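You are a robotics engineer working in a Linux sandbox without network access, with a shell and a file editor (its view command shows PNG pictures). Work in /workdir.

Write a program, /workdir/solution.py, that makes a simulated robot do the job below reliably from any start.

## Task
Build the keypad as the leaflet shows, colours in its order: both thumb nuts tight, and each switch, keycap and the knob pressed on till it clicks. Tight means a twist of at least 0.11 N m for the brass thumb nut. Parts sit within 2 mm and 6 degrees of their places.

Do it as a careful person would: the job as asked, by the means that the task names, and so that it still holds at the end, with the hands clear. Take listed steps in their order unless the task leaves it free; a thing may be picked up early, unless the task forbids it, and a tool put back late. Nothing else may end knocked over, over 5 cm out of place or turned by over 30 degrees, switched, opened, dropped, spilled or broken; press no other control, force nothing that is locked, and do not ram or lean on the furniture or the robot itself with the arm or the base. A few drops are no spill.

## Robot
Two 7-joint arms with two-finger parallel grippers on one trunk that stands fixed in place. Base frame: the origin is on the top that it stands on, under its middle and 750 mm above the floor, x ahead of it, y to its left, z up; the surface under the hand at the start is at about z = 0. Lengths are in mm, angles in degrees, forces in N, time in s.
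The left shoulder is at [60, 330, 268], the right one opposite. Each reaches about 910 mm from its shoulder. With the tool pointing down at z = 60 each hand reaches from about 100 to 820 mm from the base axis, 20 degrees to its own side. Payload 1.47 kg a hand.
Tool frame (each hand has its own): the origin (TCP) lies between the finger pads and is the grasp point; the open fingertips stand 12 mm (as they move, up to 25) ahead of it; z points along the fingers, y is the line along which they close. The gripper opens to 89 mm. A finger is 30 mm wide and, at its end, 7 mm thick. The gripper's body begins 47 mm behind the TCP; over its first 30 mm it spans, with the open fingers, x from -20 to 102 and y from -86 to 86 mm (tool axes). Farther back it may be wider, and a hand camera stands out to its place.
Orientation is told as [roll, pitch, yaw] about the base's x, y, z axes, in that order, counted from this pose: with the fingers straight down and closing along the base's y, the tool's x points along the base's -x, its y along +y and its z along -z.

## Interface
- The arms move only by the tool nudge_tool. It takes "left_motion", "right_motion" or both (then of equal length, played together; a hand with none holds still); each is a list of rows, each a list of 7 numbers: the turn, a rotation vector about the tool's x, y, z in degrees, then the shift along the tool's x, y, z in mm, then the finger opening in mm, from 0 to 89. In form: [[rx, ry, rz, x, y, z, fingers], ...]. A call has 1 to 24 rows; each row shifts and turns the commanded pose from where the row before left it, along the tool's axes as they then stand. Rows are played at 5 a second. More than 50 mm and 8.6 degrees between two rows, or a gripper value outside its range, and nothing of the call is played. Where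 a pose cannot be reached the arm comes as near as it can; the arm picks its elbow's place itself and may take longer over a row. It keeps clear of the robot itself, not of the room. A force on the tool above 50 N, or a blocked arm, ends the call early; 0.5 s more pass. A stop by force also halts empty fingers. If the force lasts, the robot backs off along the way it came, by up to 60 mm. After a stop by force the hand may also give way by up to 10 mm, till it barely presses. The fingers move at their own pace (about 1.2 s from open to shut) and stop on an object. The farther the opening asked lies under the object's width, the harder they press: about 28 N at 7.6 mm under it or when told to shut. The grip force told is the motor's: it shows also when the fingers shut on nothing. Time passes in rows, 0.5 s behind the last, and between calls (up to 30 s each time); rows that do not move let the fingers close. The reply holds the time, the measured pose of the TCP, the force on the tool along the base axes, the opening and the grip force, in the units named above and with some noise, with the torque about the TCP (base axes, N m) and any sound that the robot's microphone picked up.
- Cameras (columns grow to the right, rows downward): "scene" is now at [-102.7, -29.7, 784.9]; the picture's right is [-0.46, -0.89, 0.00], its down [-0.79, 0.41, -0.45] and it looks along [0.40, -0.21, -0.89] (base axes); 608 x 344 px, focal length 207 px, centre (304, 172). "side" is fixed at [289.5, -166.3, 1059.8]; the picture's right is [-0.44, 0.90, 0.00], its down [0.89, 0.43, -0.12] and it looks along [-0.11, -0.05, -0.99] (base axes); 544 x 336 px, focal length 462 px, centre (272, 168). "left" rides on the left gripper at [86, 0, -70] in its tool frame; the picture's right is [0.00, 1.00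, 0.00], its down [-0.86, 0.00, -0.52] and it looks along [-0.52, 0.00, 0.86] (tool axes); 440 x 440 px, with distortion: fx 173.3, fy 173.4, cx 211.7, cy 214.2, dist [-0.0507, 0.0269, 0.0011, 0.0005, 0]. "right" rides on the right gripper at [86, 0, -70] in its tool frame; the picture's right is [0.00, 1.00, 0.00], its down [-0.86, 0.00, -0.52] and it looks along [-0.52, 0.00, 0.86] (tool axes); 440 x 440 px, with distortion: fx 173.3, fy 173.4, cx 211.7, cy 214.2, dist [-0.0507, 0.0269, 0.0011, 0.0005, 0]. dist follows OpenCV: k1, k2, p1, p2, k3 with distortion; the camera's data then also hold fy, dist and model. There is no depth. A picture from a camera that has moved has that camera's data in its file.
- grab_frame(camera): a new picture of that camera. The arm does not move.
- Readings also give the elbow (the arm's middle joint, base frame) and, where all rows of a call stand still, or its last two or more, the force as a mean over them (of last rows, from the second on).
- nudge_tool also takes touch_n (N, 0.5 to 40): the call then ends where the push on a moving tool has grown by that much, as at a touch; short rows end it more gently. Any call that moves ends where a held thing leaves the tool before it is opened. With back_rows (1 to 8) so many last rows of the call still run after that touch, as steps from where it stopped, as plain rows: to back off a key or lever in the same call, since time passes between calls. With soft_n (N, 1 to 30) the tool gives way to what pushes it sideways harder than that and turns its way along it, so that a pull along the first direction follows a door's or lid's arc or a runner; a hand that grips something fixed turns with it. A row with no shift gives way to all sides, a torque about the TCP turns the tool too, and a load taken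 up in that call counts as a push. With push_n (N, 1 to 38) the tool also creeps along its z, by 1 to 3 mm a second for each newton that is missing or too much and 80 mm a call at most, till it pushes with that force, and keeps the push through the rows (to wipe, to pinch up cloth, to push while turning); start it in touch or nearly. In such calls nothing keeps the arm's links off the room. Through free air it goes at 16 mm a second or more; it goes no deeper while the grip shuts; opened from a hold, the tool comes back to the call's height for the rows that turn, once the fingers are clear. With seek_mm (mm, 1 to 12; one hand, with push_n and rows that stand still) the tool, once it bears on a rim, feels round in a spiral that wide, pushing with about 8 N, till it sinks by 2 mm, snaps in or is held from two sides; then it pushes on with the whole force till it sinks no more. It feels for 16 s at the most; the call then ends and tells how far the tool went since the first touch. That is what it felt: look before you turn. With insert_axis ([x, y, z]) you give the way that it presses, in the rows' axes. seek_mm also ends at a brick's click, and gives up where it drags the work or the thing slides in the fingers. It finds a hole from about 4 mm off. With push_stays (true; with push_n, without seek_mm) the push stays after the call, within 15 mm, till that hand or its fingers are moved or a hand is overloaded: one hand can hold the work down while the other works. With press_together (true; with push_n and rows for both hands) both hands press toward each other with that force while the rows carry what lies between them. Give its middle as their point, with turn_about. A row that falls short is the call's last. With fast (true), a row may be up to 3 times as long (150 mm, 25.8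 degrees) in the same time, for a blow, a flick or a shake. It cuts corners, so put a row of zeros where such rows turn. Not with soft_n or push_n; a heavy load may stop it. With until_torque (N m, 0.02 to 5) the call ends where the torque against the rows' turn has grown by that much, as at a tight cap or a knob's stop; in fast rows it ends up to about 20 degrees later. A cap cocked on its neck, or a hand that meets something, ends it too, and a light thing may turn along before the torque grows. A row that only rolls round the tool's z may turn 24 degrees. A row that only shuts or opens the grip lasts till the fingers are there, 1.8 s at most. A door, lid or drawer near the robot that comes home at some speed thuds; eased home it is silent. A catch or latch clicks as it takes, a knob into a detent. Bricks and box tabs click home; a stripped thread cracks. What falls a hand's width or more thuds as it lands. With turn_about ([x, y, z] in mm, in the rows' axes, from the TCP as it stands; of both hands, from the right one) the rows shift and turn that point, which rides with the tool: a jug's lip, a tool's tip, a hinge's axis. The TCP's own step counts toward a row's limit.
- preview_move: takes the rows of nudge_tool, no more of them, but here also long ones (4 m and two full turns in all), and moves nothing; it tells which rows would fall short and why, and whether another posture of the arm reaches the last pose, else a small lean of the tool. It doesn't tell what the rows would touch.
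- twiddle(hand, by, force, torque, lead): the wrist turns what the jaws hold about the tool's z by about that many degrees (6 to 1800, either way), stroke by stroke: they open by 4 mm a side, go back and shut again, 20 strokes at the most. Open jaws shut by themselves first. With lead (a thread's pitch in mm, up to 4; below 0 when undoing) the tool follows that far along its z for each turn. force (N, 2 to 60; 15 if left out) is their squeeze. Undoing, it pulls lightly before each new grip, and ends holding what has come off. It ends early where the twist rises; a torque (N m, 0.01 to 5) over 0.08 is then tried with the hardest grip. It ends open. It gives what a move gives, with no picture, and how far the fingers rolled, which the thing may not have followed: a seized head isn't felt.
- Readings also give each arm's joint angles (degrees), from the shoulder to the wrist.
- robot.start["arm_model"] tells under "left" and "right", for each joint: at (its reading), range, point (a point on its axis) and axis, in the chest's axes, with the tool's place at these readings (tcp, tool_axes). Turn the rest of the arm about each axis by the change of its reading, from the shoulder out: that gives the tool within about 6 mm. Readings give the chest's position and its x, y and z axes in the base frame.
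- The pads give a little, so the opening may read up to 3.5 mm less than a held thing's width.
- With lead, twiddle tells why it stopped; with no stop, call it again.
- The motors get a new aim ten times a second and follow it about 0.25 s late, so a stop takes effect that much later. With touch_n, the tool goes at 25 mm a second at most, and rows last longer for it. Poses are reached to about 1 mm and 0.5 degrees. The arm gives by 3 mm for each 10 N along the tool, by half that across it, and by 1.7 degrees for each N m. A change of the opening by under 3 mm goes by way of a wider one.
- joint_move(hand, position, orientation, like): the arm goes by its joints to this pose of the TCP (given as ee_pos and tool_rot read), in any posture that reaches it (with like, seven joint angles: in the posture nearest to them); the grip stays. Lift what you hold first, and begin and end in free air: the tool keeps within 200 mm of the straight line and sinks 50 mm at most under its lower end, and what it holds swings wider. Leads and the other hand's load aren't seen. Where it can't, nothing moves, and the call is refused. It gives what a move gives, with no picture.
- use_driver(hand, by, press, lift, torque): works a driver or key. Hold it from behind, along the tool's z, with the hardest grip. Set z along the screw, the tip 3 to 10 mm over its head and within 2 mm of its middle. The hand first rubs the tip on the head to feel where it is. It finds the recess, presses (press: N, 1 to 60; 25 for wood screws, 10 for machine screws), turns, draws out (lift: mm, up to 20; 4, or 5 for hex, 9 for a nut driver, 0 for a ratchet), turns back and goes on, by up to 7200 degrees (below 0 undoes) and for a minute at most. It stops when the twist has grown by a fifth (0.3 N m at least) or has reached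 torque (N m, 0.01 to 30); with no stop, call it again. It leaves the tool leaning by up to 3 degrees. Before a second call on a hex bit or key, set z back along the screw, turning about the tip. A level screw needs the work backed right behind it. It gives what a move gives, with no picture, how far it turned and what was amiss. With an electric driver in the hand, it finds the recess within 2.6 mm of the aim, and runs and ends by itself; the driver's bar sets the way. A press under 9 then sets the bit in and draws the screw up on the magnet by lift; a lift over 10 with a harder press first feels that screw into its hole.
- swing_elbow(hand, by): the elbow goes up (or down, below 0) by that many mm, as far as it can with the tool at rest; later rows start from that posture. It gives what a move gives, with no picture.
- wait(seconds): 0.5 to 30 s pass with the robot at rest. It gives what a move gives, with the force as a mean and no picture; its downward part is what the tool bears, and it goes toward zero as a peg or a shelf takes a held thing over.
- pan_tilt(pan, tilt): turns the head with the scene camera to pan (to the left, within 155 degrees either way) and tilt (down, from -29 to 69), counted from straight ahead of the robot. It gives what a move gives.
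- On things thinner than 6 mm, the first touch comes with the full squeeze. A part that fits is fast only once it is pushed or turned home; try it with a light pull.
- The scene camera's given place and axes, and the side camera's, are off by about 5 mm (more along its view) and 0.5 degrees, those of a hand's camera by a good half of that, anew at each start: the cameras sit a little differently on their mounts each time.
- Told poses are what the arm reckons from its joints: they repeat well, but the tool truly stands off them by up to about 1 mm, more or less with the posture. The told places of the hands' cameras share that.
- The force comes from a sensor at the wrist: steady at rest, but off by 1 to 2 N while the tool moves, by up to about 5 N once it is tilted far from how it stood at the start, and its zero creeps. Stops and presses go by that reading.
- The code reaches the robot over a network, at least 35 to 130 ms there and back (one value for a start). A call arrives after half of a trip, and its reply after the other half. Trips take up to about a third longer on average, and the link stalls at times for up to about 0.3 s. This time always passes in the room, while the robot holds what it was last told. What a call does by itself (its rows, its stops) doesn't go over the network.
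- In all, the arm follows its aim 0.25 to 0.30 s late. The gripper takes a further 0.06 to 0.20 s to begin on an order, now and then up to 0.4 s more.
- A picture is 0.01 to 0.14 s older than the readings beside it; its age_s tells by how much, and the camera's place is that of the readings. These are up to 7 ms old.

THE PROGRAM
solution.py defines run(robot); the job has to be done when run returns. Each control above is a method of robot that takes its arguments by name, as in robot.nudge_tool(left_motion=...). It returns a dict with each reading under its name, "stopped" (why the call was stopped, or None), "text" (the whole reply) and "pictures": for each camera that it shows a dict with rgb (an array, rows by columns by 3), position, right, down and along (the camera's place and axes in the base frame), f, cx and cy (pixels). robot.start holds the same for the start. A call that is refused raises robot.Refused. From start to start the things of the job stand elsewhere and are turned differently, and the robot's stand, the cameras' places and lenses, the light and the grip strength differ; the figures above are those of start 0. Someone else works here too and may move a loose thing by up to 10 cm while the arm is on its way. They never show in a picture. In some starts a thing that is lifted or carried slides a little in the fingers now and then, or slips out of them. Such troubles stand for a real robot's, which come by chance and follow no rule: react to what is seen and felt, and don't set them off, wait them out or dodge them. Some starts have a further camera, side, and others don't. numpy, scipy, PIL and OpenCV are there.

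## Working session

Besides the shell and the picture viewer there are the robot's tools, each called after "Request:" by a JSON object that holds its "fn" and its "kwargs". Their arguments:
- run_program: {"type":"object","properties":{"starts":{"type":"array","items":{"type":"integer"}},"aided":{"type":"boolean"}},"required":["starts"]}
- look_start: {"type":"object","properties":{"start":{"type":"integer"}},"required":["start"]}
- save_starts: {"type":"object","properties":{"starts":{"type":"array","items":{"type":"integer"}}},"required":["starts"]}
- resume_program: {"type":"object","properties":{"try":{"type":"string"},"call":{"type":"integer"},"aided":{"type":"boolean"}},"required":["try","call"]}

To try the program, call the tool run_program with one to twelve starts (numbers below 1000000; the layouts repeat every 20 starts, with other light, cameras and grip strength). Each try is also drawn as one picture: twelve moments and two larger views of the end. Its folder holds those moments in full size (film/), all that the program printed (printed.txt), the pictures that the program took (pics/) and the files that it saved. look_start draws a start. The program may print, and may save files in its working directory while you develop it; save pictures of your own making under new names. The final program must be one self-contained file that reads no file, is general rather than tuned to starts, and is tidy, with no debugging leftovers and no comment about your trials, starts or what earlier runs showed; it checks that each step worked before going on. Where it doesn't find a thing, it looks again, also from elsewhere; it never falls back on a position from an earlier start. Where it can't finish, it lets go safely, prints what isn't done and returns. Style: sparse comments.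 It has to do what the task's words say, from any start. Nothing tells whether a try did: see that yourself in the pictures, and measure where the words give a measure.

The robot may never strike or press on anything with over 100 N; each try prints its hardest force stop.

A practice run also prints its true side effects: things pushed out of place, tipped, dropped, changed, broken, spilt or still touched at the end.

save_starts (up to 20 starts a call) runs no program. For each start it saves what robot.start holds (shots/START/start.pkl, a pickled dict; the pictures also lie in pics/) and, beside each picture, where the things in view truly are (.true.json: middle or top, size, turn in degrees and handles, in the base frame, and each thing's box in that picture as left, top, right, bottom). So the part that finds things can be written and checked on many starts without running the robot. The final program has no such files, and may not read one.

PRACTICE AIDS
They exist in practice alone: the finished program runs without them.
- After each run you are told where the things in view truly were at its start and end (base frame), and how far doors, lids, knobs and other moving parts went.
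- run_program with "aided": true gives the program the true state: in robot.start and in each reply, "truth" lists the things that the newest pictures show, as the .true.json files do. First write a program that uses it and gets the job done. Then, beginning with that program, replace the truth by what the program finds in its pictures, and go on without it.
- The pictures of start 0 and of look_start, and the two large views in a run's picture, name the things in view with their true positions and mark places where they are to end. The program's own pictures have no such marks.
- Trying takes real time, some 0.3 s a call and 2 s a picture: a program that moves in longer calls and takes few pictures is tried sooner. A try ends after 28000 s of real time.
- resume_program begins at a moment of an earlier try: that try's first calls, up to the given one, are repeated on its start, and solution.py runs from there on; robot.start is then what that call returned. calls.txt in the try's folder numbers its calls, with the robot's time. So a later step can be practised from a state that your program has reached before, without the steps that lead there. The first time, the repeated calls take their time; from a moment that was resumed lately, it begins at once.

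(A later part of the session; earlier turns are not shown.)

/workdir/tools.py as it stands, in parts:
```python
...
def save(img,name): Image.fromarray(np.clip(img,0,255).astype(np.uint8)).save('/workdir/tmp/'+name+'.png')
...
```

View /workdir/runs/033_start115/film.png

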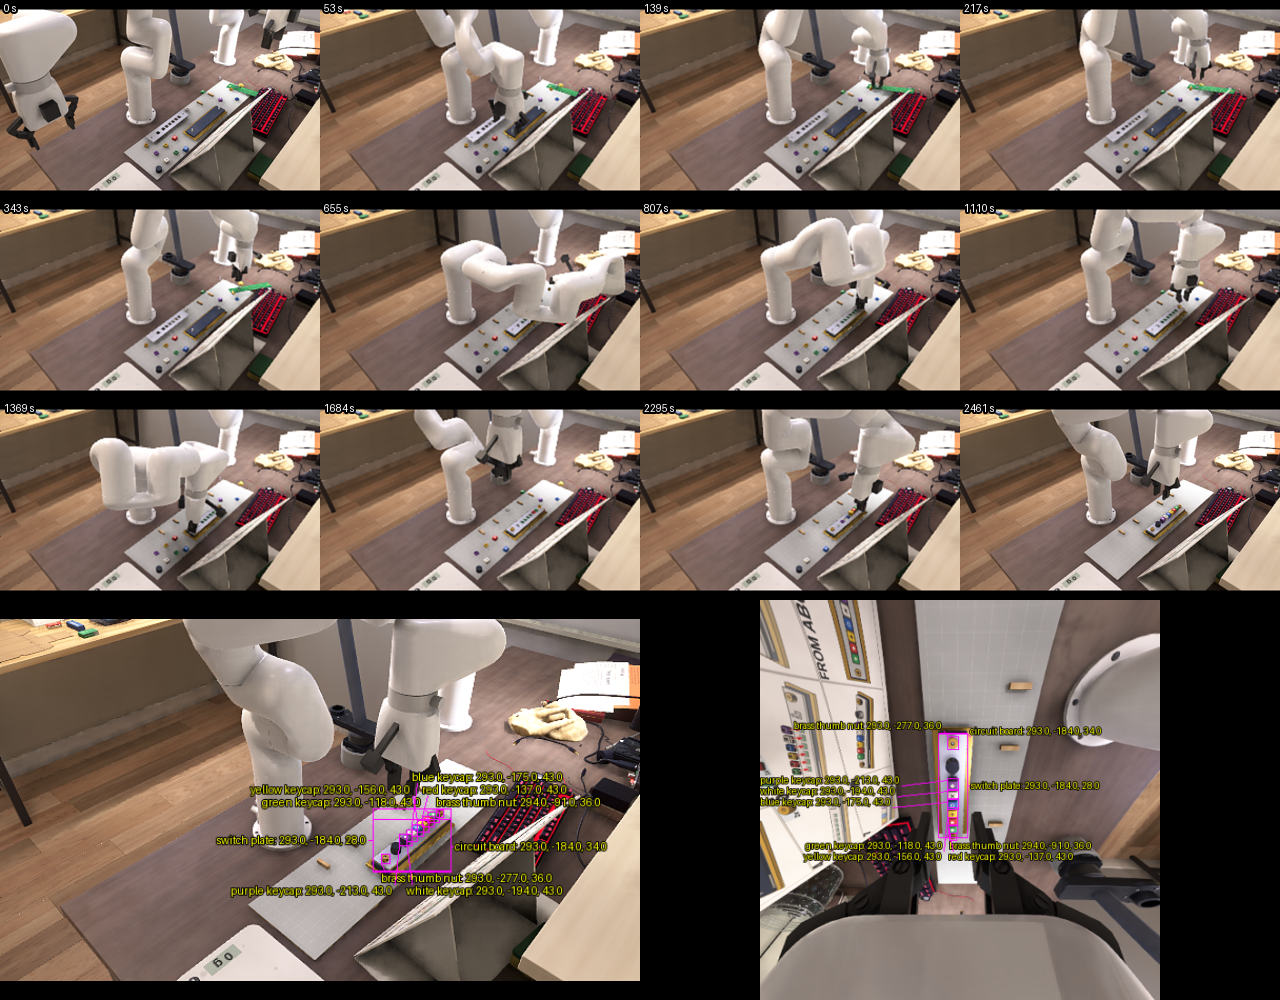

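```bash
cd /workdir && cp -r src src_034 && cp solution.py tmp/solution_034.py && md5sum solution.py && grep -c "26, 18, 12" solution.py && tail -8 solution.py
```

```text
52651eb4c931bafd83a1ec4e92f7b472  solution.py
1
            self.hand.rise(200)


def run(robot):
    job = Job(robot)
    undone = job.build()
    job.withdraw()
    print('Not done: ' + ', '.join(undone) if undone else 'The keypad is built.')
```

Request:
{"fn": "run_program", "kwargs": {"starts": [113,120,122,123,125,126,128,129,130,136,137,138]}}

```text
start 113: the program ran to its end; ended at 3323 s after 1863 calls; force stops 0; side effects: none; picture: runs/034_start113/film.png
truly, at the start (base frame, mm): circuit board middle [199.0, -60.0, 26.0], turned -90.0 degrees; switch plate middle [199.0, -310.0, 19.0], turned -90.0 degrees; brass thumb nut middle [308.0, 52.0, 12.0], turned -59.0 degrees; brass thumb nut middle [196.0, -440.0, 12.0], turned 71.0 degrees; green key switch middle [309.0, -390.0, 14.0], turned -86.0 degrees; green keycap middle [167.0, 95.0, 12.0], turned -43.0 degrees; red key switch middle [168.0, 133.0, 14.0], turned -55.0 degrees; red keycap middle [255.0, -353.0, 12.0], turned -3.0 degrees; yellow key switch middle [259.0, -390.0, 14.0], turned -81.0 degrees; yellow keycap middle [289.0, 8.0, 12.0], turned -42.0 degrees; blue key switch middle [259.0, -30.0, 14.0], turned -93.0 degrees; blue keycap middle [309.0, -340.0, 12.0], turned -87.0 degrees; white key switch middle [212.0, 76.0, 14.0], turned -141.0 degrees; white keycap middle [309.0, -440.0, 12.0], turned -96.0 degrees; purple key switch middle [259.0, -440.0, 14.0], turned -100.0 degrees; purple keycap middle [256.0, 135.0, 12.0], turned -95.0 degrees
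truly, at the end (base frame, mm): circuit board middle [294.0, -185.0, 34.0], turned -91.0 degrees; switch plate middle [294.0, -185.0, 28.0], turned -90.0 degrees; brass thumb nut middle [294.0, -92.0, 36.0], turned -175.0 degrees; brass thumb nut middle [292.0, -278.0, 36.0], turned 117.0 degrees; green key switch middle [309.0, -390.0, 14.0], turned -86.0 degrees; green keycap middle [167.0, 95.0, 12.0], turned -43.0 degrees; red key switch middle [-29.0, -126.0, 7.0], turned -32.0 degrees; red keycap middle [255.0, -353.0, 12.0], turned -3.0 degrees; yellow key switch middle [259.0, -390.0, 14.0], turned -81.0 degrees; yellow keycap middle [289.0, 8.0, 12.0], turned -42.0 degrees; blue key switch middle [259.0, -30.0, 14.0], turned -93.0 degrees; blue keycap middle [309.0, -340.0, 12.0], turned -87.0 degrees; white key switch middle [212.0, 76.0, 14.0], turned -141.0 degrees; white keycap middle [309.0, -440.0, 12.0], turned -96.0 degrees; purple key switch middle [259.0, -440.0, 14.0], turned -100.0 degrees; purple keycap middle [256.0, 135.0, 12.0], turned -95.0 degrees
the red switch: it did not click
the red switch: it did not click
the red switch: it did not click
the red switch: the camera cannot get there
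the red switch: the camera cannot get there
Giving up: the red switch is not to be seen
Not done: the red switch, the yellow switch, the green switch, the blue switch, the white switch, the purple switch, the red keycap, the yellow keycap, the green keycap, the blue keycap, the white keycap, the purple keycap, the black knob

start 120: the program ran to its end; ended at 940 s after 641 calls; force stops 0; side effects: none; picture: runs/034_start120/film.png
truly, at the start (base frame, mm): circuit board middle [199.0, -160.0, 26.0], turned -90.0 degrees; switch plate middle [199.0, -410.0, 19.0], turned -90.0 degrees; brass thumb nut middle [175.0, 0.0, 12.0], turned -63.0 degrees; brass thumb nut middle [201.0, -565.0, 12.0], turned -90.0 degrees; green key switch middle [309.0, -490.0, 14.0], turned -86.0 degrees; green keycap middle [276.0, -83.0, 12.0], turned 24.0 degrees; red key switch middle [242.0, -92.0, 14.0], turned 170.0 degrees; red keycap middle [248.0, -432.0, 12.0], turned 23.0 degrees; yellow key switch middle [259.0, -490.0, 14.0], turned -81.0 degrees; yellow keycap middle [262.0, 36.0, 12.0], turned 127.0 degrees; blue key switch middle [310.0, -120.0, 14.0], turned 56.0 degrees; blue keycap middle [319.0, -421.0, 12.0], turned 42.0 degrees; white key switch middle [306.0, 12.0, 14.0], turned -25.0 degrees; white keycap middle [309.0, -540.0, 12.0], turned -96.0 degrees; purple key switch middle [259.0, -540.0, 14.0], turned -100.0 degrees; purple keycap middle [217.0, -28.0, 12.0], turned -18.0 degrees
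truly, at the end (base frame, mm): circuit board middle [293.0, -286.0, 34.0], turned -91.0 degrees; switch plate middle [293.0, -286.0, 28.0], turned -91.0 degrees; brass thumb nut middle [294.0, -193.0, 36.0], turned -56.0 degrees; brass thumb nut middle [291.0, -379.0, 36.0], turned -37.0 degrees; green key switch middle [294.0, -220.0, 34.0], turned -1.0 degrees; green keycap middle [294.0, -220.0, 43.0], turned 89.0 degrees; red key switch middle [293.0, -239.0, 34.0], turned -91.0 degrees; red keycap middle [293.0, -239.0, 43.0], turned 89.0 degrees; yellow key switch middle [293.0, -258.0, 34.0], turned -1.0 degrees; yellow keycap middle [293.0, -258.0, 43.0], turned -1.0 degrees; blue key switch middle [293.0, -277.0, 34.0], turned 89.0 degrees; blue keycap middle [293.0, -277.0, 43.0], turned 89.0 degrees; white key switch middle [292.0, -296.0, 34.0], turned -91.0 degrees; white keycap middle [292.0, -296.0, 43.0], turned -1.0 degrees; purple keycap middle [292.0, -316.0, 43.0], turned 179.0 degrees; volume knob middle [292.0, -345.0, 40.0], turned -53.0 degrees
The keypad is built.

start 122: the program ran to its end; ended at 994 s after 744 calls; force stops 0; side effects: none; picture: runs/034_start122/film.png
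truly, at the start (base frame, mm): circuit board middle [168.0, 47.0, 16.0], turned -96.0 degrees; switch plate middle [199.0, -310.0, 19.0], turned -90.0 degrees; brass thumb nut middle [266.0, -31.0, 12.0], turned -115.0 degrees; brass thumb nut middle [250.0, -383.0, 12.0], turned -136.0 degrees; green key switch middle [309.0, -390.0, 14.0], turned -86.0 degrees; green keycap middle [320.0, 138.0, 12.0], turned -23.0 degrees; red key switch middle [309.0, 70.0, 14.0], turned -97.0 degrees; red keycap middle [259.0, -340.0, 12.0], turned -83.0 degrees; yellow key switch middle [259.0, -424.0, 14.0], turned -2.0 degrees; yellow keycap middle [188.0, -176.0, 12.0], turned 19.0 degrees; blue key switch middle [235.0, -105.0, 14.0], turned -140.0 degrees; blue keycap middle [309.0, -340.0, 12.0], turned -87.0 degrees; white key switch middle [110.0, -114.0, 8.0], turned 121.0 degrees; white keycap middle [309.0, -440.0, 12.0], turned -96.0 degrees; purple key switch middle [231.0, -455.0, 14.0], turned 18.0 degrees; purple keycap middle [282.0, 133.0, 12.0], turned 88.0 degrees
truly, at the end (base frame, mm): circuit board middle [293.0, -185.0, 34.0], turned -90.0 degrees; switch plate middle [293.0, -185.0, 28.0], turned -90.0 degrees; brass thumb nut middle [293.0, -92.0, 36.0], turned -65.0 degrees; brass thumb nut middle [292.0, -278.0, 36.0], turned -73.0 degrees; green key switch middle [293.0, -119.0, 34.0], turned -1.0 degrees; green keycap middle [293.0, -119.0, 43.0], turned -90.0 degrees; red key switch middle [293.0, -138.0, 34.0], turned 0.0 degrees; red keycap middle [293.0, -138.0, 43.0], turned 0.0 degrees; yellow key switch middle [293.0, -157.0, 34.0], turned 180.0 degrees; yellow keycap middle [293.0, -157.0, 43.0], turned -90.0 degrees; blue key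 switch middle [293.0, -176.0, 34.0], turned -90.0 degrees; blue keycap middle [293.0, -176.0, 43.0], turned 0.0 degrees; white keycap middle [293.0, -195.0, 43.0], turned 0.0 degrees; purple keycap middle [293.0, -214.0, 43.0], turned 90.0 degrees; volume knob middle [293.0, -244.0, 40.0], turned 47.0 degrees; keypad leaflet middle [433.0, -297.0, 115.0], turned -90.0 degrees
the purple switch: the fingers did not get it
The keypad is built.

start 123: the program ran to its end; ended at 1128 s after 807 calls; force stops 0; side effects: none; picture: runs/034_start123/film.png
truly, at the start (base frame, mm): circuit board middle [199.0, -60.0, 26.0], turned -90.0 degrees; switch plate middle [199.0, -310.0, 19.0], turned -90.0 degrees; brass thumb nut middle [216.0, 77.0, 12.0], turned 147.0 degrees; brass thumb nut middle [221.0, -457.0, 12.0], turned 17.0 degrees; green key switch middle [180.0, -454.0, 14.0], turned -18.0 degrees; green keycap middle [265.0, 37.0, 12.0], turned 89.0 degrees; red key switch middle [298.0, 112.0, 14.0], turned -116.0 degrees; red keycap middle [259.0, -340.0, 12.0], turned -83.0 degrees; yellow key switch middle [259.0, -390.0, 14.0], turned -81.0 degrees; yellow keycap middle [176.0, 87.0, 12.0], turned -148.0 degrees; blue key switch middle [280.0, 163.0, 7.0], turned -84.0 degrees; blue keycap middle [309.0, -340.0, 12.0], turned -87.0 degrees; white key switch middle [327.0, 12.0, 14.0], turned -174.0 degrees; white keycap middle [309.0, -440.0, 12.0], turned -96.0 degrees; purple key switch middle [275.0, -447.0, 14.0], turned 105.0 degrees; purple keycap middle [176.0, 138.0, 12.0], turned -48.0 degrees
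truly, at the end (base frame, mm): circuit board middle [292.0, -184.0, 34.0], turned -90.0 degrees; switch plate middle [292.0, -184.0, 28.0], turned -90.0 degrees; brass thumb nut middle [292.0, -277.0, 36.0], turned -164.0 degrees; brass thumb nut middle [292.0, -91.0, 36.0], turned 177.0 degrees; green key switch middle [292.0, -118.0, 34.0], turned 0.0 degrees; green keycap middle [292.0, -118.0, 43.0], turned 0.0 degrees; red key switch middle [292.0, -137.0, 34.0], turned 0.0 degrees; red keycap middle [292.0, -137.0, 43.0], turned -1.0 degrees; yellow key switch middle [292.0, -156.0, 34.0], turned 0.0 degrees; yellow keycap middle [292.0, -156.0, 43.0], turned -90.0 degrees; blue key switch middle [292.0, -175.0, 34.0], turned 0.0 degrees; blue keycap middle [292.0, -175.0, 43.0], turned 0.0 degrees; white key switch middle [292.0, -194.0, 34.0], turned -90.0 degrees; white keycap middle [292.0, -194.0, 43.0], turned 0.0 degrees; purple key switch middle [292.0, -213.0, 34.0], turned 180.0 degrees; purple keycap middle [292.0, -213.0, 43.0], turned -180.0 degrees
the first thumb nut: the fingers did not get it
the red switch: it has slid in the fingers
The keypad is built.

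start 125: the program ran to its end; ended at 975 s after 655 calls; force stops 0; side effects: none; picture: runs/034_start125/film.png
truly, at the start (base frame, mm): circuit board middle [186.0, -149.0, 26.0], turned 104.0 degrees; switch plate middle [199.0, -410.0, 19.0], turned -90.0 degrees; brass thumb nut middle [249.0, 57.0, 8.0], turned -2.0 degrees; brass thumb nut middle [201.0, -565.0, 12.0], turned -90.0 degrees; green key switch middle [309.0, -490.0, 14.0], turned -86.0 degrees; green keycap middle [245.0, -68.0, 12.0], turned 21.0 degrees; red key switch middle [286.0, -27.0, 14.0], turned -43.0 degrees; red keycap middle [259.0, -440.0, 12.0], turned -83.0 degrees; yellow key switch middle [259.0, -490.0, 14.0], turned -81.0 degrees; yellow keycap middle [287.0, 15.0, 12.0], turned -5.0 degrees; blue key switch middle [193.0, -13.0, 14.0], turned -50.0 degrees; blue keycap middle [309.0, -440.0, 12.0], turned -87.0 degrees; white key switch middle [309.0, -130.0, 14.0], turned -84.0 degrees; white keycap middle [309.0, -540.0, 12.0], turned -96.0 degrees; purple key switch middle [259.0, -540.0, 14.0], turned -100.0 degrees; purple keycap middle [236.0, 2.0, 12.0], turned -100.0 degrees
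truly, at the end (base frame, mm): circuit board middle [291.0, -285.0, 34.0], turned -91.0 degrees; switch plate middle [291.0, -285.0, 28.0], turned -91.0 degrees; brass thumb nut middle [289.0, -378.0, 36.0], turned 151.0 degrees; brass thumb nut middle [293.0, -192.0, 36.0], turned -19.0 degrees; green key switch middle [292.0, -219.0, 34.0], turned -91.0 degrees; green keycap middle [292.0, -219.0, 43.0], turned 89.0 degrees; red key switch middle [292.0, -238.0, 34.0], turned -1.0 degrees; red keycap middle [292.0, -238.0, 43.0], turned -1.0 degrees; yellow key switch middle [292.0, -257.0, 34.0], turned -1.0 degrees; yellow keycap middle [292.0, -257.0, 43.0], turned 89.0 degrees; blue keycap middle [291.0, -276.0, 43.0], turned -1.0 degrees; white key switch middle [291.0, -295.0, 34.0], turned -1.0 degrees; white keycap middle [291.0, -295.0, 43.0], turned -1.0 degrees; purple key switch middle [290.0, -314.0, 34.0], turned -1.0 degrees; purple keycap middle [290.0, -314.0, 43.0], turned 89.0 degrees; volume knob middle [290.0, -344.0, 40.0], turned 133.0 degrees
the white keycap: it has slid in the fingers
The keypad is built.

start 126: the program ran to its end; ended at 2018 s after 1403 calls; force stops 0; side effects: none; picture: runs/034_start126/film.png
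truly, at the start (base frame, mm): circuit board middle [186.0, -232.0, 26.0], turned -91.0 degrees; switch plate middle [199.0, -510.0, 19.0], turned -90.0 degrees; brass thumb nut middle [201.0, -105.0, 12.0], turned -90.0 degrees; brass thumb nut middle [216.0, -665.0, 12.0], turned -120.0 degrees; green key switch middle [309.0, -590.0, 14.0], turned -86.0 degrees; green keycap middle [205.0, -59.0, 12.0], turned 31.0 degrees; red key switch middle [234.0, -118.0, 14.0], turned -153.0 degrees; red keycap middle [259.0, -540.0, 12.0], turned -83.0 degrees; yellow key switch middle [259.0, -590.0, 14.0], turned -81.0 degrees; yellow keycap middle [258.0, -214.0, 12.0], turned -3.0 degrees; blue key switch middle [322.0, -227.0, 14.0], turned 177.0 degrees; blue keycap middle [309.0, -540.0, 12.0], turned -87.0 degrees; white key switch middle [148.0, -112.0, 7.0], turned 122.0 degrees; white keycap middle [305.0, -663.0, 12.0], turned 71.0 degrees; purple key switch middle [259.0, -640.0, 14.0], turned -100.0 degrees; purple keycap middle [252.0, -46.0, 10.0], turned 159.0 degrees
truly, at the end (base frame, mm): circuit board middle [293.0, -384.0, 34.0], turned -90.0 degrees; switch plate middle [293.0, -384.0, 28.0], turned -90.0 degrees; brass thumb nut middle [293.0, -478.0, 36.0], turned 152.0 degrees; brass thumb nut middle [293.0, -292.0, 36.0], turned -26.0 degrees; green key switch middle [293.0, -318.0, 34.0], turned 0.0 degrees; green keycap middle [293.0, -318.0, 43.0], turned -90.0 degrees; red key switch middle [293.0, -337.0, 34.0], turned 180.0 degrees; red keycap middle [293.0, -337.0, 43.0], turned -90.0 degrees; yellow key switch middle [293.0, -356.0, 34.0], turned 1.0 degrees; yellow keycap middle [293.0, -356.0, 43.0], turned -90.0 degrees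; blue key switch middle [293.0, -375.0, 34.0], turned -180.0 degrees; blue keycap middle [293.0, -375.0, 43.0], turned -90.0 degrees; white keycap middle [293.0, -394.0, 43.0], turned 180.0 degrees; purple key switch middle [293.0, -413.0, 34.0], turned -180.0 degrees; purple keycap middle [293.0, -413.0, 43.0], turned 90.0 degrees; volume knob middle [293.0, -443.0, 40.0], turned -36.0 degrees
the circuit board: it slipped in the fingers
the circuit board: the fingers did not get down to it
the circuit board: it lay badly and is first put in front of the case
the first thumb nut: it slipped in the fingers
the red switch: it slipped in the fingers
the red switch: it slipped in the fingers
the green keycap: it slipped in the fingers
the blue keycap: it slipped in the fingers
the blue keycap: the fingers did not get it
the blue keycap: the fingers did not get it
the blue keycap: the fingers did not get it
the blue keycap: the fingers did not get it
the white keycap: it has moved
the white keycap: it has moved
the white keycap: it has moved
the black knob: it slipped in the fingers
The keypad is built.

start 128: the program ran to its end; ended at 1037 s after 688 calls; force stops 0; side effects: none; picture: runs/034_start128/film.png
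truly, at the start (base frame, mm): circuit board middle [194.0, -224.0, 26.0], turned 71.0 degrees; switch plate middle [199.0, -510.0, 19.0], turned -90.0 degrees; brass thumb nut middle [157.0, -219.0, 6.0], turned -86.0 degrees; brass thumb nut middle [201.0, -665.0, 12.0], turned -90.0 degrees; green key switch middle [231.0, -374.0, 14.0], turned -162.0 degrees; green keycap middle [309.0, -73.0, 12.0], turned 86.0 degrees; red key switch middle [313.0, -120.0, 14.0], turned 36.0 degrees; red keycap middle [253.0, -527.0, 12.0], turned 126.0 degrees; yellow key switch middle [276.0, -582.0, 14.0], turned -175.0 degrees; yellow keycap middle [309.0, -180.0, 12.0], turned -99.0 degrees; blue key switch middle [301.0, -218.0, 14.0], turned -124.0 degrees; blue keycap middle [309.0, -540.0, 12.0], turned -87.0 degrees; white key switch middle [266.0, -84.0, 14.0], turned 138.0 degrees; white keycap middle [309.0, -640.0, 12.0], turned -96.0 degrees; purple key switch middle [259.0, -640.0, 14.0], turned -100.0 degrees; purple keycap middle [175.0, -118.0, 12.0], turned -70.0 degrees
truly, at the end (base frame, mm): circuit board middle [293.0, -384.0, 34.0], turned -90.0 degrees; switch plate middle [294.0, -384.0, 28.0], turned -90.0 degrees; brass thumb nut middle [294.0, -291.0, 36.0], turned 140.0 degrees; brass thumb nut middle [293.0, -477.0, 36.0], turned -14.0 degrees; green key switch middle [294.0, -318.0, 34.0], turned 179.0 degrees; green keycap middle [294.0, -318.0, 43.0], turned 90.0 degrees; red key switch middle [294.0, -337.0, 34.0], turned 90.0 degrees; red keycap middle [294.0, -337.0, 43.0], turned 180.0 degrees; yellow key switch middle [294.0, -356.0, 34.0], turned 89.0 degrees; yellow keycap middle [294.0, -356.0, 43.0], turned 0.0 degrees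; blue key switch middle [294.0, -375.0, 34.0], turned 180.0 degrees; blue keycap middle [294.0, -375.0, 43.0], turned 90.0 degrees; white key switch middle [293.0, -394.0, 34.0], turned 180.0 degrees; white keycap middle [293.0, -394.0, 43.0], turned 89.0 degrees; purple key switch middle [293.0, -413.0, 34.0], turned 180.0 degrees; purple keycap middle [293.0, -413.0, 43.0], turned 179.0 degrees
the plate: it slipped in the fingers
the blue keycap: it has slid in the fingers
the white keycap: it has slid in the fingers
The keypad is built.

start 129: the program ran to its end; ended at 985 s after 639 calls; force stops 0; side effects: none; picture: runs/034_start129/film.png
truly, at the start (base frame, mm): circuit board middle [182.0, -142.0, 26.0], turned -111.0 degrees; switch plate middle [199.0, -410.0, 19.0], turned -90.0 degrees; brass thumb nut middle [180.0, 41.0, 12.0], turned -150.0 degrees; brass thumb nut middle [297.0, -570.0, 12.0], turned 162.0 degrees; green key switch middle [309.0, -490.0, 14.0], turned -86.0 degrees; green keycap middle [219.0, -273.0, 12.0], turned 30.0 degrees; red key switch middle [228.0, 27.0, 14.0], turned 140.0 degrees; red keycap middle [259.0, -440.0, 12.0], turned -83.0 degrees; yellow key switch middle [175.0, -555.0, 14.0], turned -38.0 degrees; yellow keycap middle [303.0, 22.0, 12.0], turned -8.0 degrees; blue key switch middle [273.0, 55.0, 8.0], turned 171.0 degrees; blue keycap middle [297.0, -445.0, 12.0], turned -115.0 degrees; white key switch middle [324.0, -146.0, 14.0], turned -101.0 degrees; white keycap middle [323.0, -524.0, 12.0], turned -5.0 degrees; purple key switch middle [251.0, -544.0, 14.0], turned 46.0 degrees; purple keycap middle [259.0, -30.0, 12.0], turned -80.0 degrees
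truly, at the end (base frame, mm): circuit board middle [292.0, -285.0, 34.0], turned -90.0 degrees; switch plate middle [293.0, -285.0, 28.0], turned -90.0 degrees; brass thumb nut middle [293.0, -192.0, 36.0], turned 74.0 degrees; brass thumb nut middle [292.0, -378.0, 36.0], turned -127.0 degrees; green key switch middle [293.0, -219.0, 34.0], turned 0.0 degrees; green keycap middle [293.0, -219.0, 43.0], turned 180.0 degrees; red key switch middle [293.0, -238.0, 34.0], turned 179.0 degrees; red keycap middle [293.0, -238.0, 43.0], turned 0.0 degrees; yellow keycap middle [293.0, -257.0, 43.0], turned 90.0 degrees; blue key switch middle [293.0, -276.0, 34.0], turned 90.0 degrees; blue keycap middle [293.0, -276.0, 43.0], turned 180.0 degrees; white key switch middle [293.0, -295.0, 34.0], turned 1.0 degrees; white keycap middle [293.0, -295.0, 43.0], turned 90.0 degrees; purple key switch middle [293.0, -314.0, 34.0], turned 90.0 degrees; purple keycap middle [293.0, -314.0, 43.0], turned -1.0 degrees; volume knob middle [292.0, -344.0, 40.0], turned 180.0 degrees
The keypad is built.

start 130: the program ran to its end; ended at 1051 s after 758 calls; force stops 0; side effects: none; picture: runs/034_start130/film.png
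truly, at the start (base frame, mm): circuit board middle [165.0, -2.0, 16.0], turned -109.0 degrees; switch plate middle [199.0, -410.0, 19.0], turned -90.0 degrees; brass thumb nut middle [201.0, -5.0, 12.0], turned -90.0 degrees; brass thumb nut middle [217.0, -538.0, 12.0], turned -9.0 degrees; green key switch middle [309.0, -490.0, 14.0], turned -86.0 degrees; green keycap middle [213.0, -140.0, 12.0], turned -55.0 degrees; red key switch middle [280.0, 28.0, 14.0], turned -128.0 degrees; red keycap middle [259.0, -440.0, 12.0], turned -83.0 degrees; yellow key switch middle [259.0, -490.0, 14.0], turned -81.0 degrees; yellow keycap middle [255.0, -145.0, 12.0], turned 75.0 degrees; blue key switch middle [208.0, -223.0, 14.0], turned -64.0 degrees; blue keycap middle [309.0, -440.0, 12.0], turned -87.0 degrees; white key switch middle [297.0, -129.0, 14.0], turned -17.0 degrees; white keycap middle [309.0, -540.0, 12.0], turned -96.0 degrees; purple key switch middle [246.0, -569.0, 14.0], turned 0.0 degrees; purple keycap middle [248.0, -69.0, 12.0], turned -169.0 degrees
truly, at the end (base frame, mm): circuit board middle [292.0, -285.0, 34.0], turned -91.0 degrees; switch plate middle [292.0, -285.0, 28.0], turned -91.0 degrees; brass thumb nut middle [291.0, -378.0, 36.0], turned -66.0 degrees; brass thumb nut middle [293.0, -192.0, 36.0], turned 46.0 degrees; green key switch middle [293.0, -219.0, 34.0], turned -1.0 degrees; green keycap middle [293.0, -219.0, 43.0], turned -91.0 degrees; red key switch middle [293.0, -238.0, 34.0], turned -91.0 degrees; red keycap middle [293.0, -238.0, 43.0], turned -1.0 degrees; yellow key switch middle [292.0, -257.0, 34.0], turned 179.0 degrees; yellow keycap middle [292.0, -257.0, 43.0], turned 179.0 degrees; blue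 key switch middle [292.0, -276.0, 34.0], turned -91.0 degrees; blue keycap middle [292.0, -276.0, 43.0], turned -1.0 degrees; white key switch middle [292.0, -295.0, 34.0], turned -91.0 degrees; white keycap middle [292.0, -295.0, 43.0], turned 179.0 degrees; purple key switch middle [291.0, -314.0, 34.0], turned 89.0 degrees; purple keycap middle [291.0, -314.0, 43.0], turned 89.0 degrees
the circuit board: the fingers did not get it
the circuit board: the fingers did not get it
the yellow switch: the fingers did not get it
the white keycap: it has moved
The keypad is built.

start 136: the program ran to its end; ended at 965 s after 672 calls; force stops 0; side effects: none; picture: runs/034_start136/film.png
truly, at the start (base frame, mm): circuit board middle [159.0, 26.0, 15.0], turned 91.0 degrees; switch plate middle [199.0, -310.0, 19.0], turned -90.0 degrees; brass thumb nut middle [290.0, -21.0, 12.0], turned -46.0 degrees; brass thumb nut middle [251.0, -446.0, 12.0], turned 27.0 degrees; green key switch middle [177.0, -462.0, 14.0], turned -126.0 degrees; green keycap middle [219.0, -112.0, 12.0], turned 101.0 degrees; red key switch middle [325.0, 75.0, 14.0], turned 28.0 degrees; red keycap middle [192.0, -167.0, 12.0], turned -68.0 degrees; yellow key switch middle [261.0, -333.0, 14.0], turned -138.0 degrees; yellow keycap middle [156.0, -117.0, 9.0], turned -159.0 degrees; blue key switch middle [230.0, -182.0, 14.0], turned -145.0 degrees; blue keycap middle [309.0, -340.0, 12.0], turned -87.0 degrees; white key switch middle [226.0, -76.0, 14.0], turned 47.0 degrees; white keycap middle [312.0, -378.0, 12.0], turned 60.0 degrees; purple key switch middle [271.0, -400.0, 14.0], turned 169.0 degrees; purple keycap middle [283.0, 139.0, 12.0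], turned -64.0 degrees
truly, at the end (base frame, mm): circuit board middle [291.0, -185.0, 34.0], turned -91.0 degrees; switch plate middle [291.0, -184.0, 28.0], turned -90.0 degrees; brass thumb nut middle [291.0, -277.0, 36.0], turned -7.0 degrees; brass thumb nut middle [292.0, -91.0, 36.0], turned 83.0 degrees; green keycap middle [292.0, -118.0, 43.0], turned 90.0 degrees; red key switch middle [291.0, -137.0, 34.0], turned 90.0 degrees; red keycap middle [291.0, -137.0, 43.0], turned 0.0 degrees; yellow key switch middle [291.0, -157.0, 34.0], turned 0.0 degrees; yellow keycap middle [291.0, -157.0, 43.0], turned 0.0 degrees; blue key switch middle [291.0, -176.0, 34.0], turned 180.0 degrees; blue keycap middle [291.0, -176.0, 43.0], turned -90.0 degrees; white key switch middle [291.0, -195.0, 34.0], turned -90.0 degrees; white keycap middle [291.0, -195.0, 43.0], turned 90.0 degrees; purple key switch middle [291.0, -214.0, 34.0], turned 179.0 degrees; purple keycap middle [291.0, -214.0, 43.0], turned 180.0 degrees; volume knob middle [291.0, -244.0, 40.0], turned -30.0 degrees
the red switch: it has moved
the white keycap: it has moved
The keypad is built.

start 137: the program ran to its end; ended at 1104 s after 766 calls; force stops 0; side effects: none; picture: runs/034_start137/film.png
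truly, at the start (base frame, mm): circuit board middle [157.0, -82.0, 15.0], turned -90.0 degrees; switch plate middle [199.0, -460.0, 19.0], turned -90.0 degrees; brass thumb nut middle [300.0, -56.0, 12.0], turned 133.0 degrees; brass thumb nut middle [258.0, -570.0, 12.0], turned 177.0 degrees; green key switch middle [303.0, -590.0, 14.0], turned 135.0 degrees; green keycap middle [266.0, -192.0, 12.0], turned -83.0 degrees; red key switch middle [175.0, -273.0, 14.0], turned 14.0 degrees; red keycap middle [235.0, -318.0, 12.0], turned 155.0 degrees; yellow key switch middle [198.0, -589.0, 14.0], turned -120.0 degrees; yellow keycap middle [255.0, -110.0, 12.0], turned -32.0 degrees; blue key switch middle [224.0, -216.0, 14.0], turned -113.0 degrees; blue keycap middle [319.0, -506.0, 12.0], turned -63.0 degrees; white key switch middle [217.0, -7.0, 14.0], turned 53.0 degrees; white keycap middle [268.0, -482.0, 12.0], turned 10.0 degrees; purple key switch middle [254.0, -602.0, 14.0], turned 57.0 degrees; purple keycap middle [220.0, -137.0, 12.0], turned -174.0 degrees
truly, at the end (base frame, mm): circuit board middle [293.0, -335.0, 34.0], turned -90.0 degrees; switch plate middle [293.0, -335.0, 28.0], turned -90.0 degrees; brass thumb nut middle [292.0, -242.0, 36.0], turned 5.0 degrees; brass thumb nut middle [293.0, -428.0, 36.0], turned 1.0 degrees; green key switch middle [292.0, -269.0, 34.0], turned 0.0 degrees; green keycap middle [292.0, -269.0, 43.0], turned -180.0 degrees; red key switch middle [292.0, -288.0, 34.0], turned -180.0 degrees; red keycap middle [292.0, -288.0, 43.0], turned -90.0 degrees; yellow key switch middle [292.0, -307.0, 34.0], turned 0.0 degrees; yellow keycap middle [292.0, -307.0, 43.0], turned -179.0 degrees; blue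 key switch middle [292.0, -326.0, 34.0], turned 1.0 degrees; blue keycap middle [292.0, -326.0, 43.0], turned 0.0 degrees; white key switch middle [293.0, -345.0, 34.0], turned 90.0 degrees; white keycap middle [293.0, -345.0, 43.0], turned -89.0 degrees; purple key switch middle [293.0, -364.0, 34.0], turned 0.0 degrees; purple keycap middle [293.0, -364.0, 43.0], turned 0.0 degrees
the circuit board: it has moved
the plate: it slipped in the fingers
the red switch: no free way for the arm
The keypad is built.

start 138: the program ran to its end; ended at 1180 s after 851 calls; force stops 0; side effects: none; picture: runs/034_start138/film.png
truly, at the start (base frame, mm): circuit board middle [182.0, -103.0, 24.0], turned 3.0 degrees; switch plate middle [199.0, -410.0, 19.0], turned -90.0 degrees; brass thumb nut middle [175.0, -28.0, 12.0], turned 11.0 degrees; brass thumb nut middle [196.0, -551.0, 12.0], turned -5.0 degrees; green key switch middle [317.0, -474.0, 14.0], turned -138.0 degrees; green keycap middle [160.0, 18.0, 10.0], turned -77.0 degrees; red key switch middle [245.0, 4.0, 14.0], turned -63.0 degrees; red keycap middle [259.0, -440.0, 12.0], turned -83.0 degrees; yellow key switch middle [259.0, -490.0, 14.0], turned -81.0 degrees; yellow keycap middle [253.0, -51.0, 12.0], turned 102.0 degrees; blue key switch middle [219.0, -31.0, 14.0], turned 126.0 degrees; blue keycap middle [309.0, -440.0, 12.0], turned -87.0 degrees; white key switch middle [324.0, -133.0, 14.0], turned 73.0 degrees; white keycap middle [309.0, -540.0, 12.0], turned -96.0 degrees; purple key switch middle [252.0, -529.0, 14.0], turned 96.0 degrees; purple keycap middle [320.0, -1.0, 12.0], turned -134.0 degrees
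truly, at the end (base frame, mm): circuit board middle [292.0, -284.0, 34.0], turned -91.0 degrees; switch plate middle [292.0, -285.0, 28.0], turned -91.0 degrees; brass thumb nut middle [291.0, -378.0, 36.0], turned -25.0 degrees; brass thumb nut middle [293.0, -192.0, 36.0], turned 58.0 degrees; green key switch middle [293.0, -219.0, 34.0], turned -91.0 degrees; green keycap middle [293.0, -219.0, 43.0], turned -91.0 degrees; red key switch middle [292.0, -238.0, 34.0], turned 179.0 degrees; red keycap middle [292.0, -238.0, 43.0], turned 0.0 degrees; yellow key switch middle [292.0, -257.0, 34.0], turned 179.0 degrees; yellow keycap middle [292.0, -257.0, 43.0], turned 179.0 degrees; blue key switch middle [292.0, -276.0, 35.0], turned -180.0 degrees; blue keycap middle [292.0, -276.0, 45.0], turned 0.0 degrees; white key switch middle [292.0, -295.0, 34.0], turned 179.0 degrees; white keycap middle [292.0, -295.0, 43.0], turned 179.0 degrees; purple key switch middle [291.0, -314.0, 34.0], turned -1.0 degrees; purple keycap middle [291.0, -314.0, 43.0], turned -91.0 degrees
the circuit board: it has slid in the fingers
the first thumb nut: the fingers did not get it
the green keycap: it would not go in
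Not done: the click of the white keycap or its switch
```

```bash
cd /workdir && md5sum solution.py tmp/solution_034.py && timeout 40 python - <<'E'
from PIL import Image
import glob, json
ims=[]
for s in (120,122,123,125,126,128,129,130,136,137,138,113):
    im=Image.open(f'runs/034_start{s}/film.png').convert('RGB'); ims.append(im.crop((760,600,1160,1000)))
W=Image.new('RGB',(1600,1200))
for i,im in enumerate(ims): W.paste(im,(i%4*400,i//4*400))
W.save('tmp/a.png')
P=[f for f in sorted(glob.glob('runs/034_start113/pics/*_right.png')) if 22<=int(f.split('/')[-1].split('_')[0])<=45][:4]
print(P)
W=Image.new('RGB',(1760,1760))
for i,f in enumerate(P): W.paste(Image.open(f).convert('RGB').resize((880,880),Image.BICUBIC),(i%2*880,i//2*880))
W.save('tmp/b.png')
E
```

```text
52651eb4c931bafd83a1ec4e92f7b472  solution.py
52651eb4c931bafd83a1ec4e92f7b472  tmp/solution_034.py
['runs/034_start113/pics/022_right.png', 'runs/034_start113/pics/024_right.png', 'runs/034_start113/pics/029_right.png', 'runs/034_start113/pics/032_right.png']
```

View /workdir/tmp/a.png

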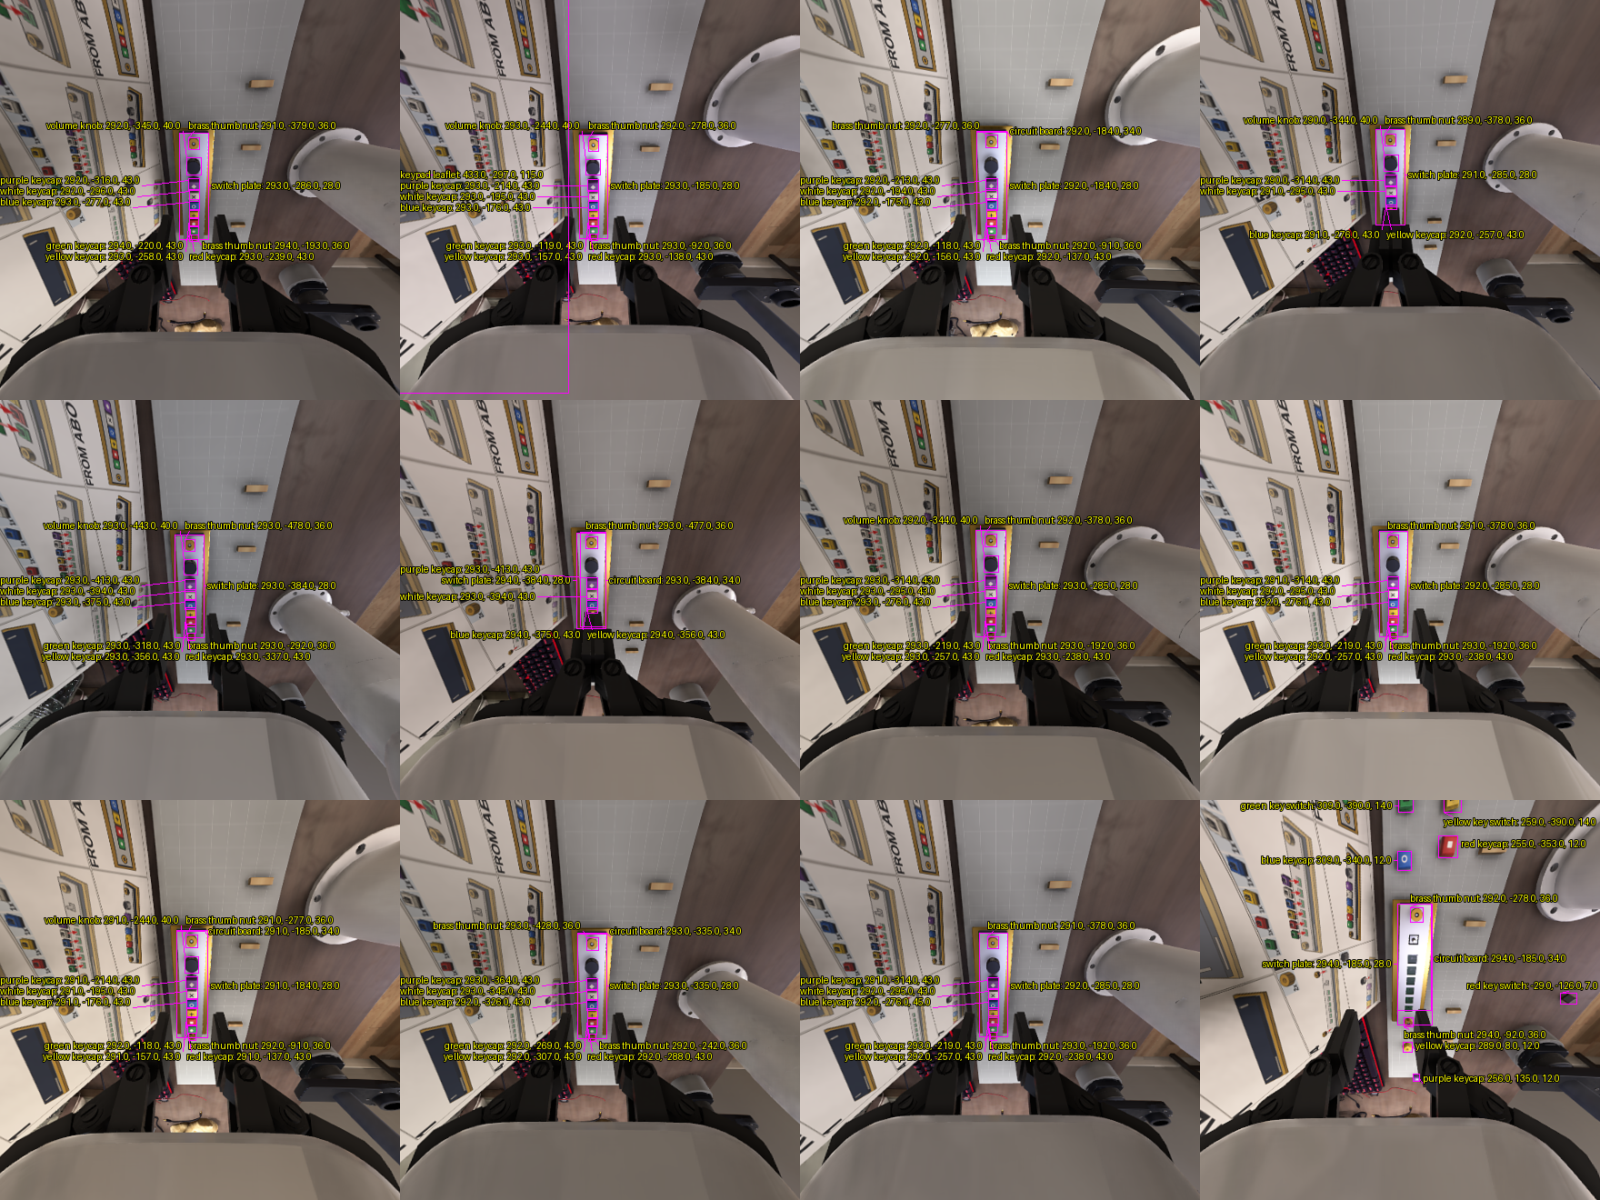

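View /workdir/tmp/b.png

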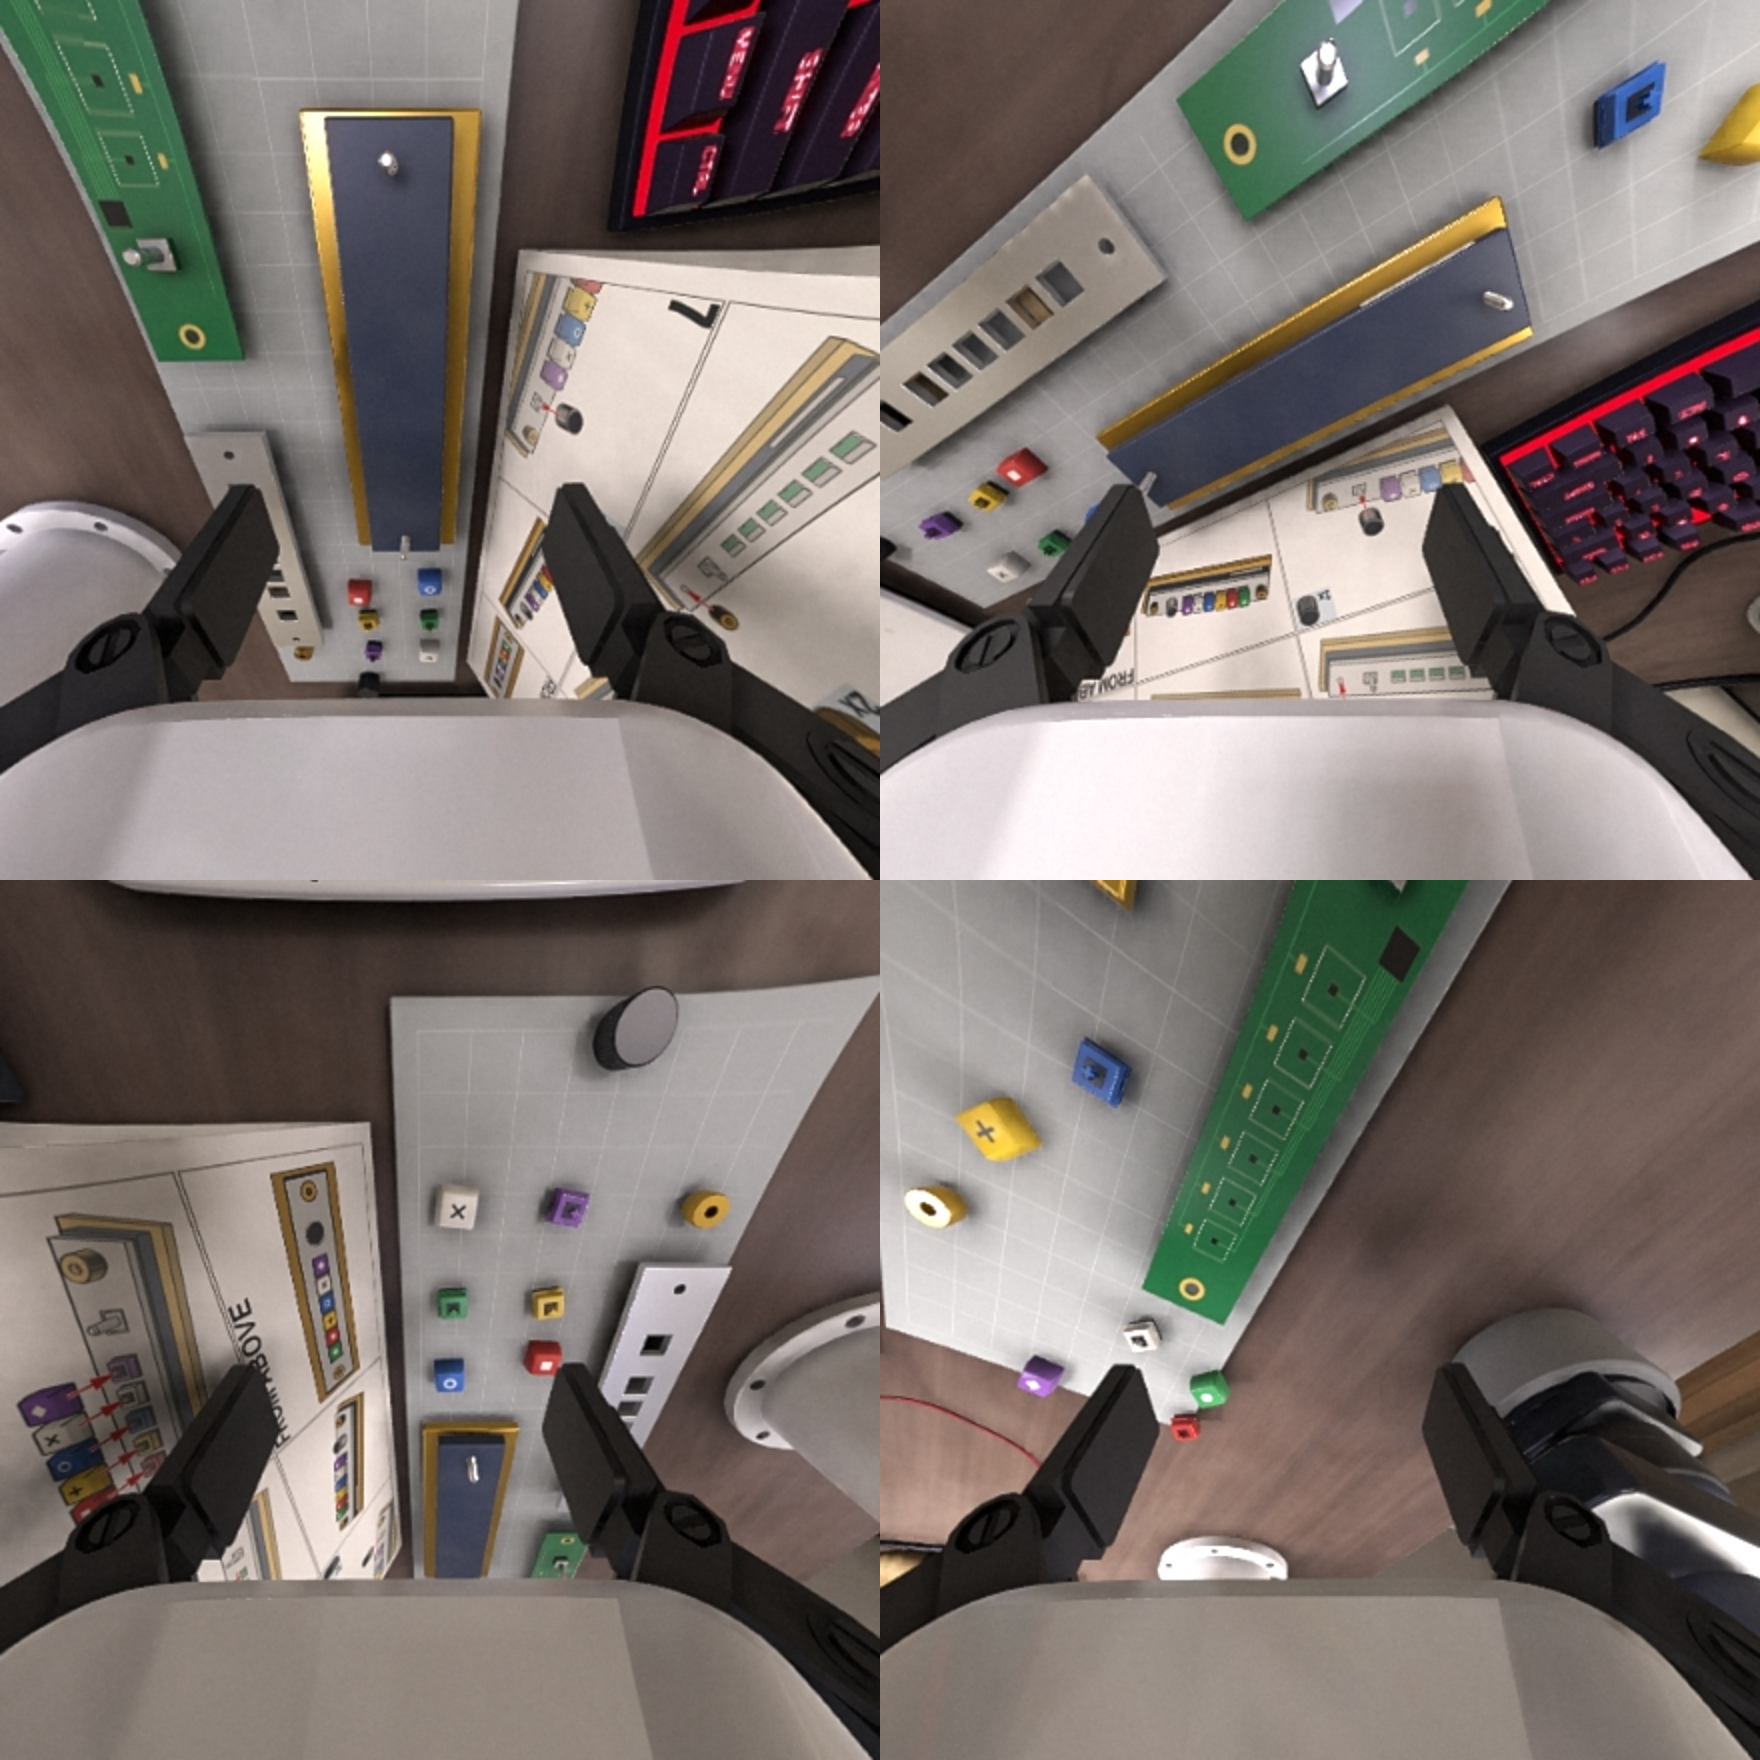

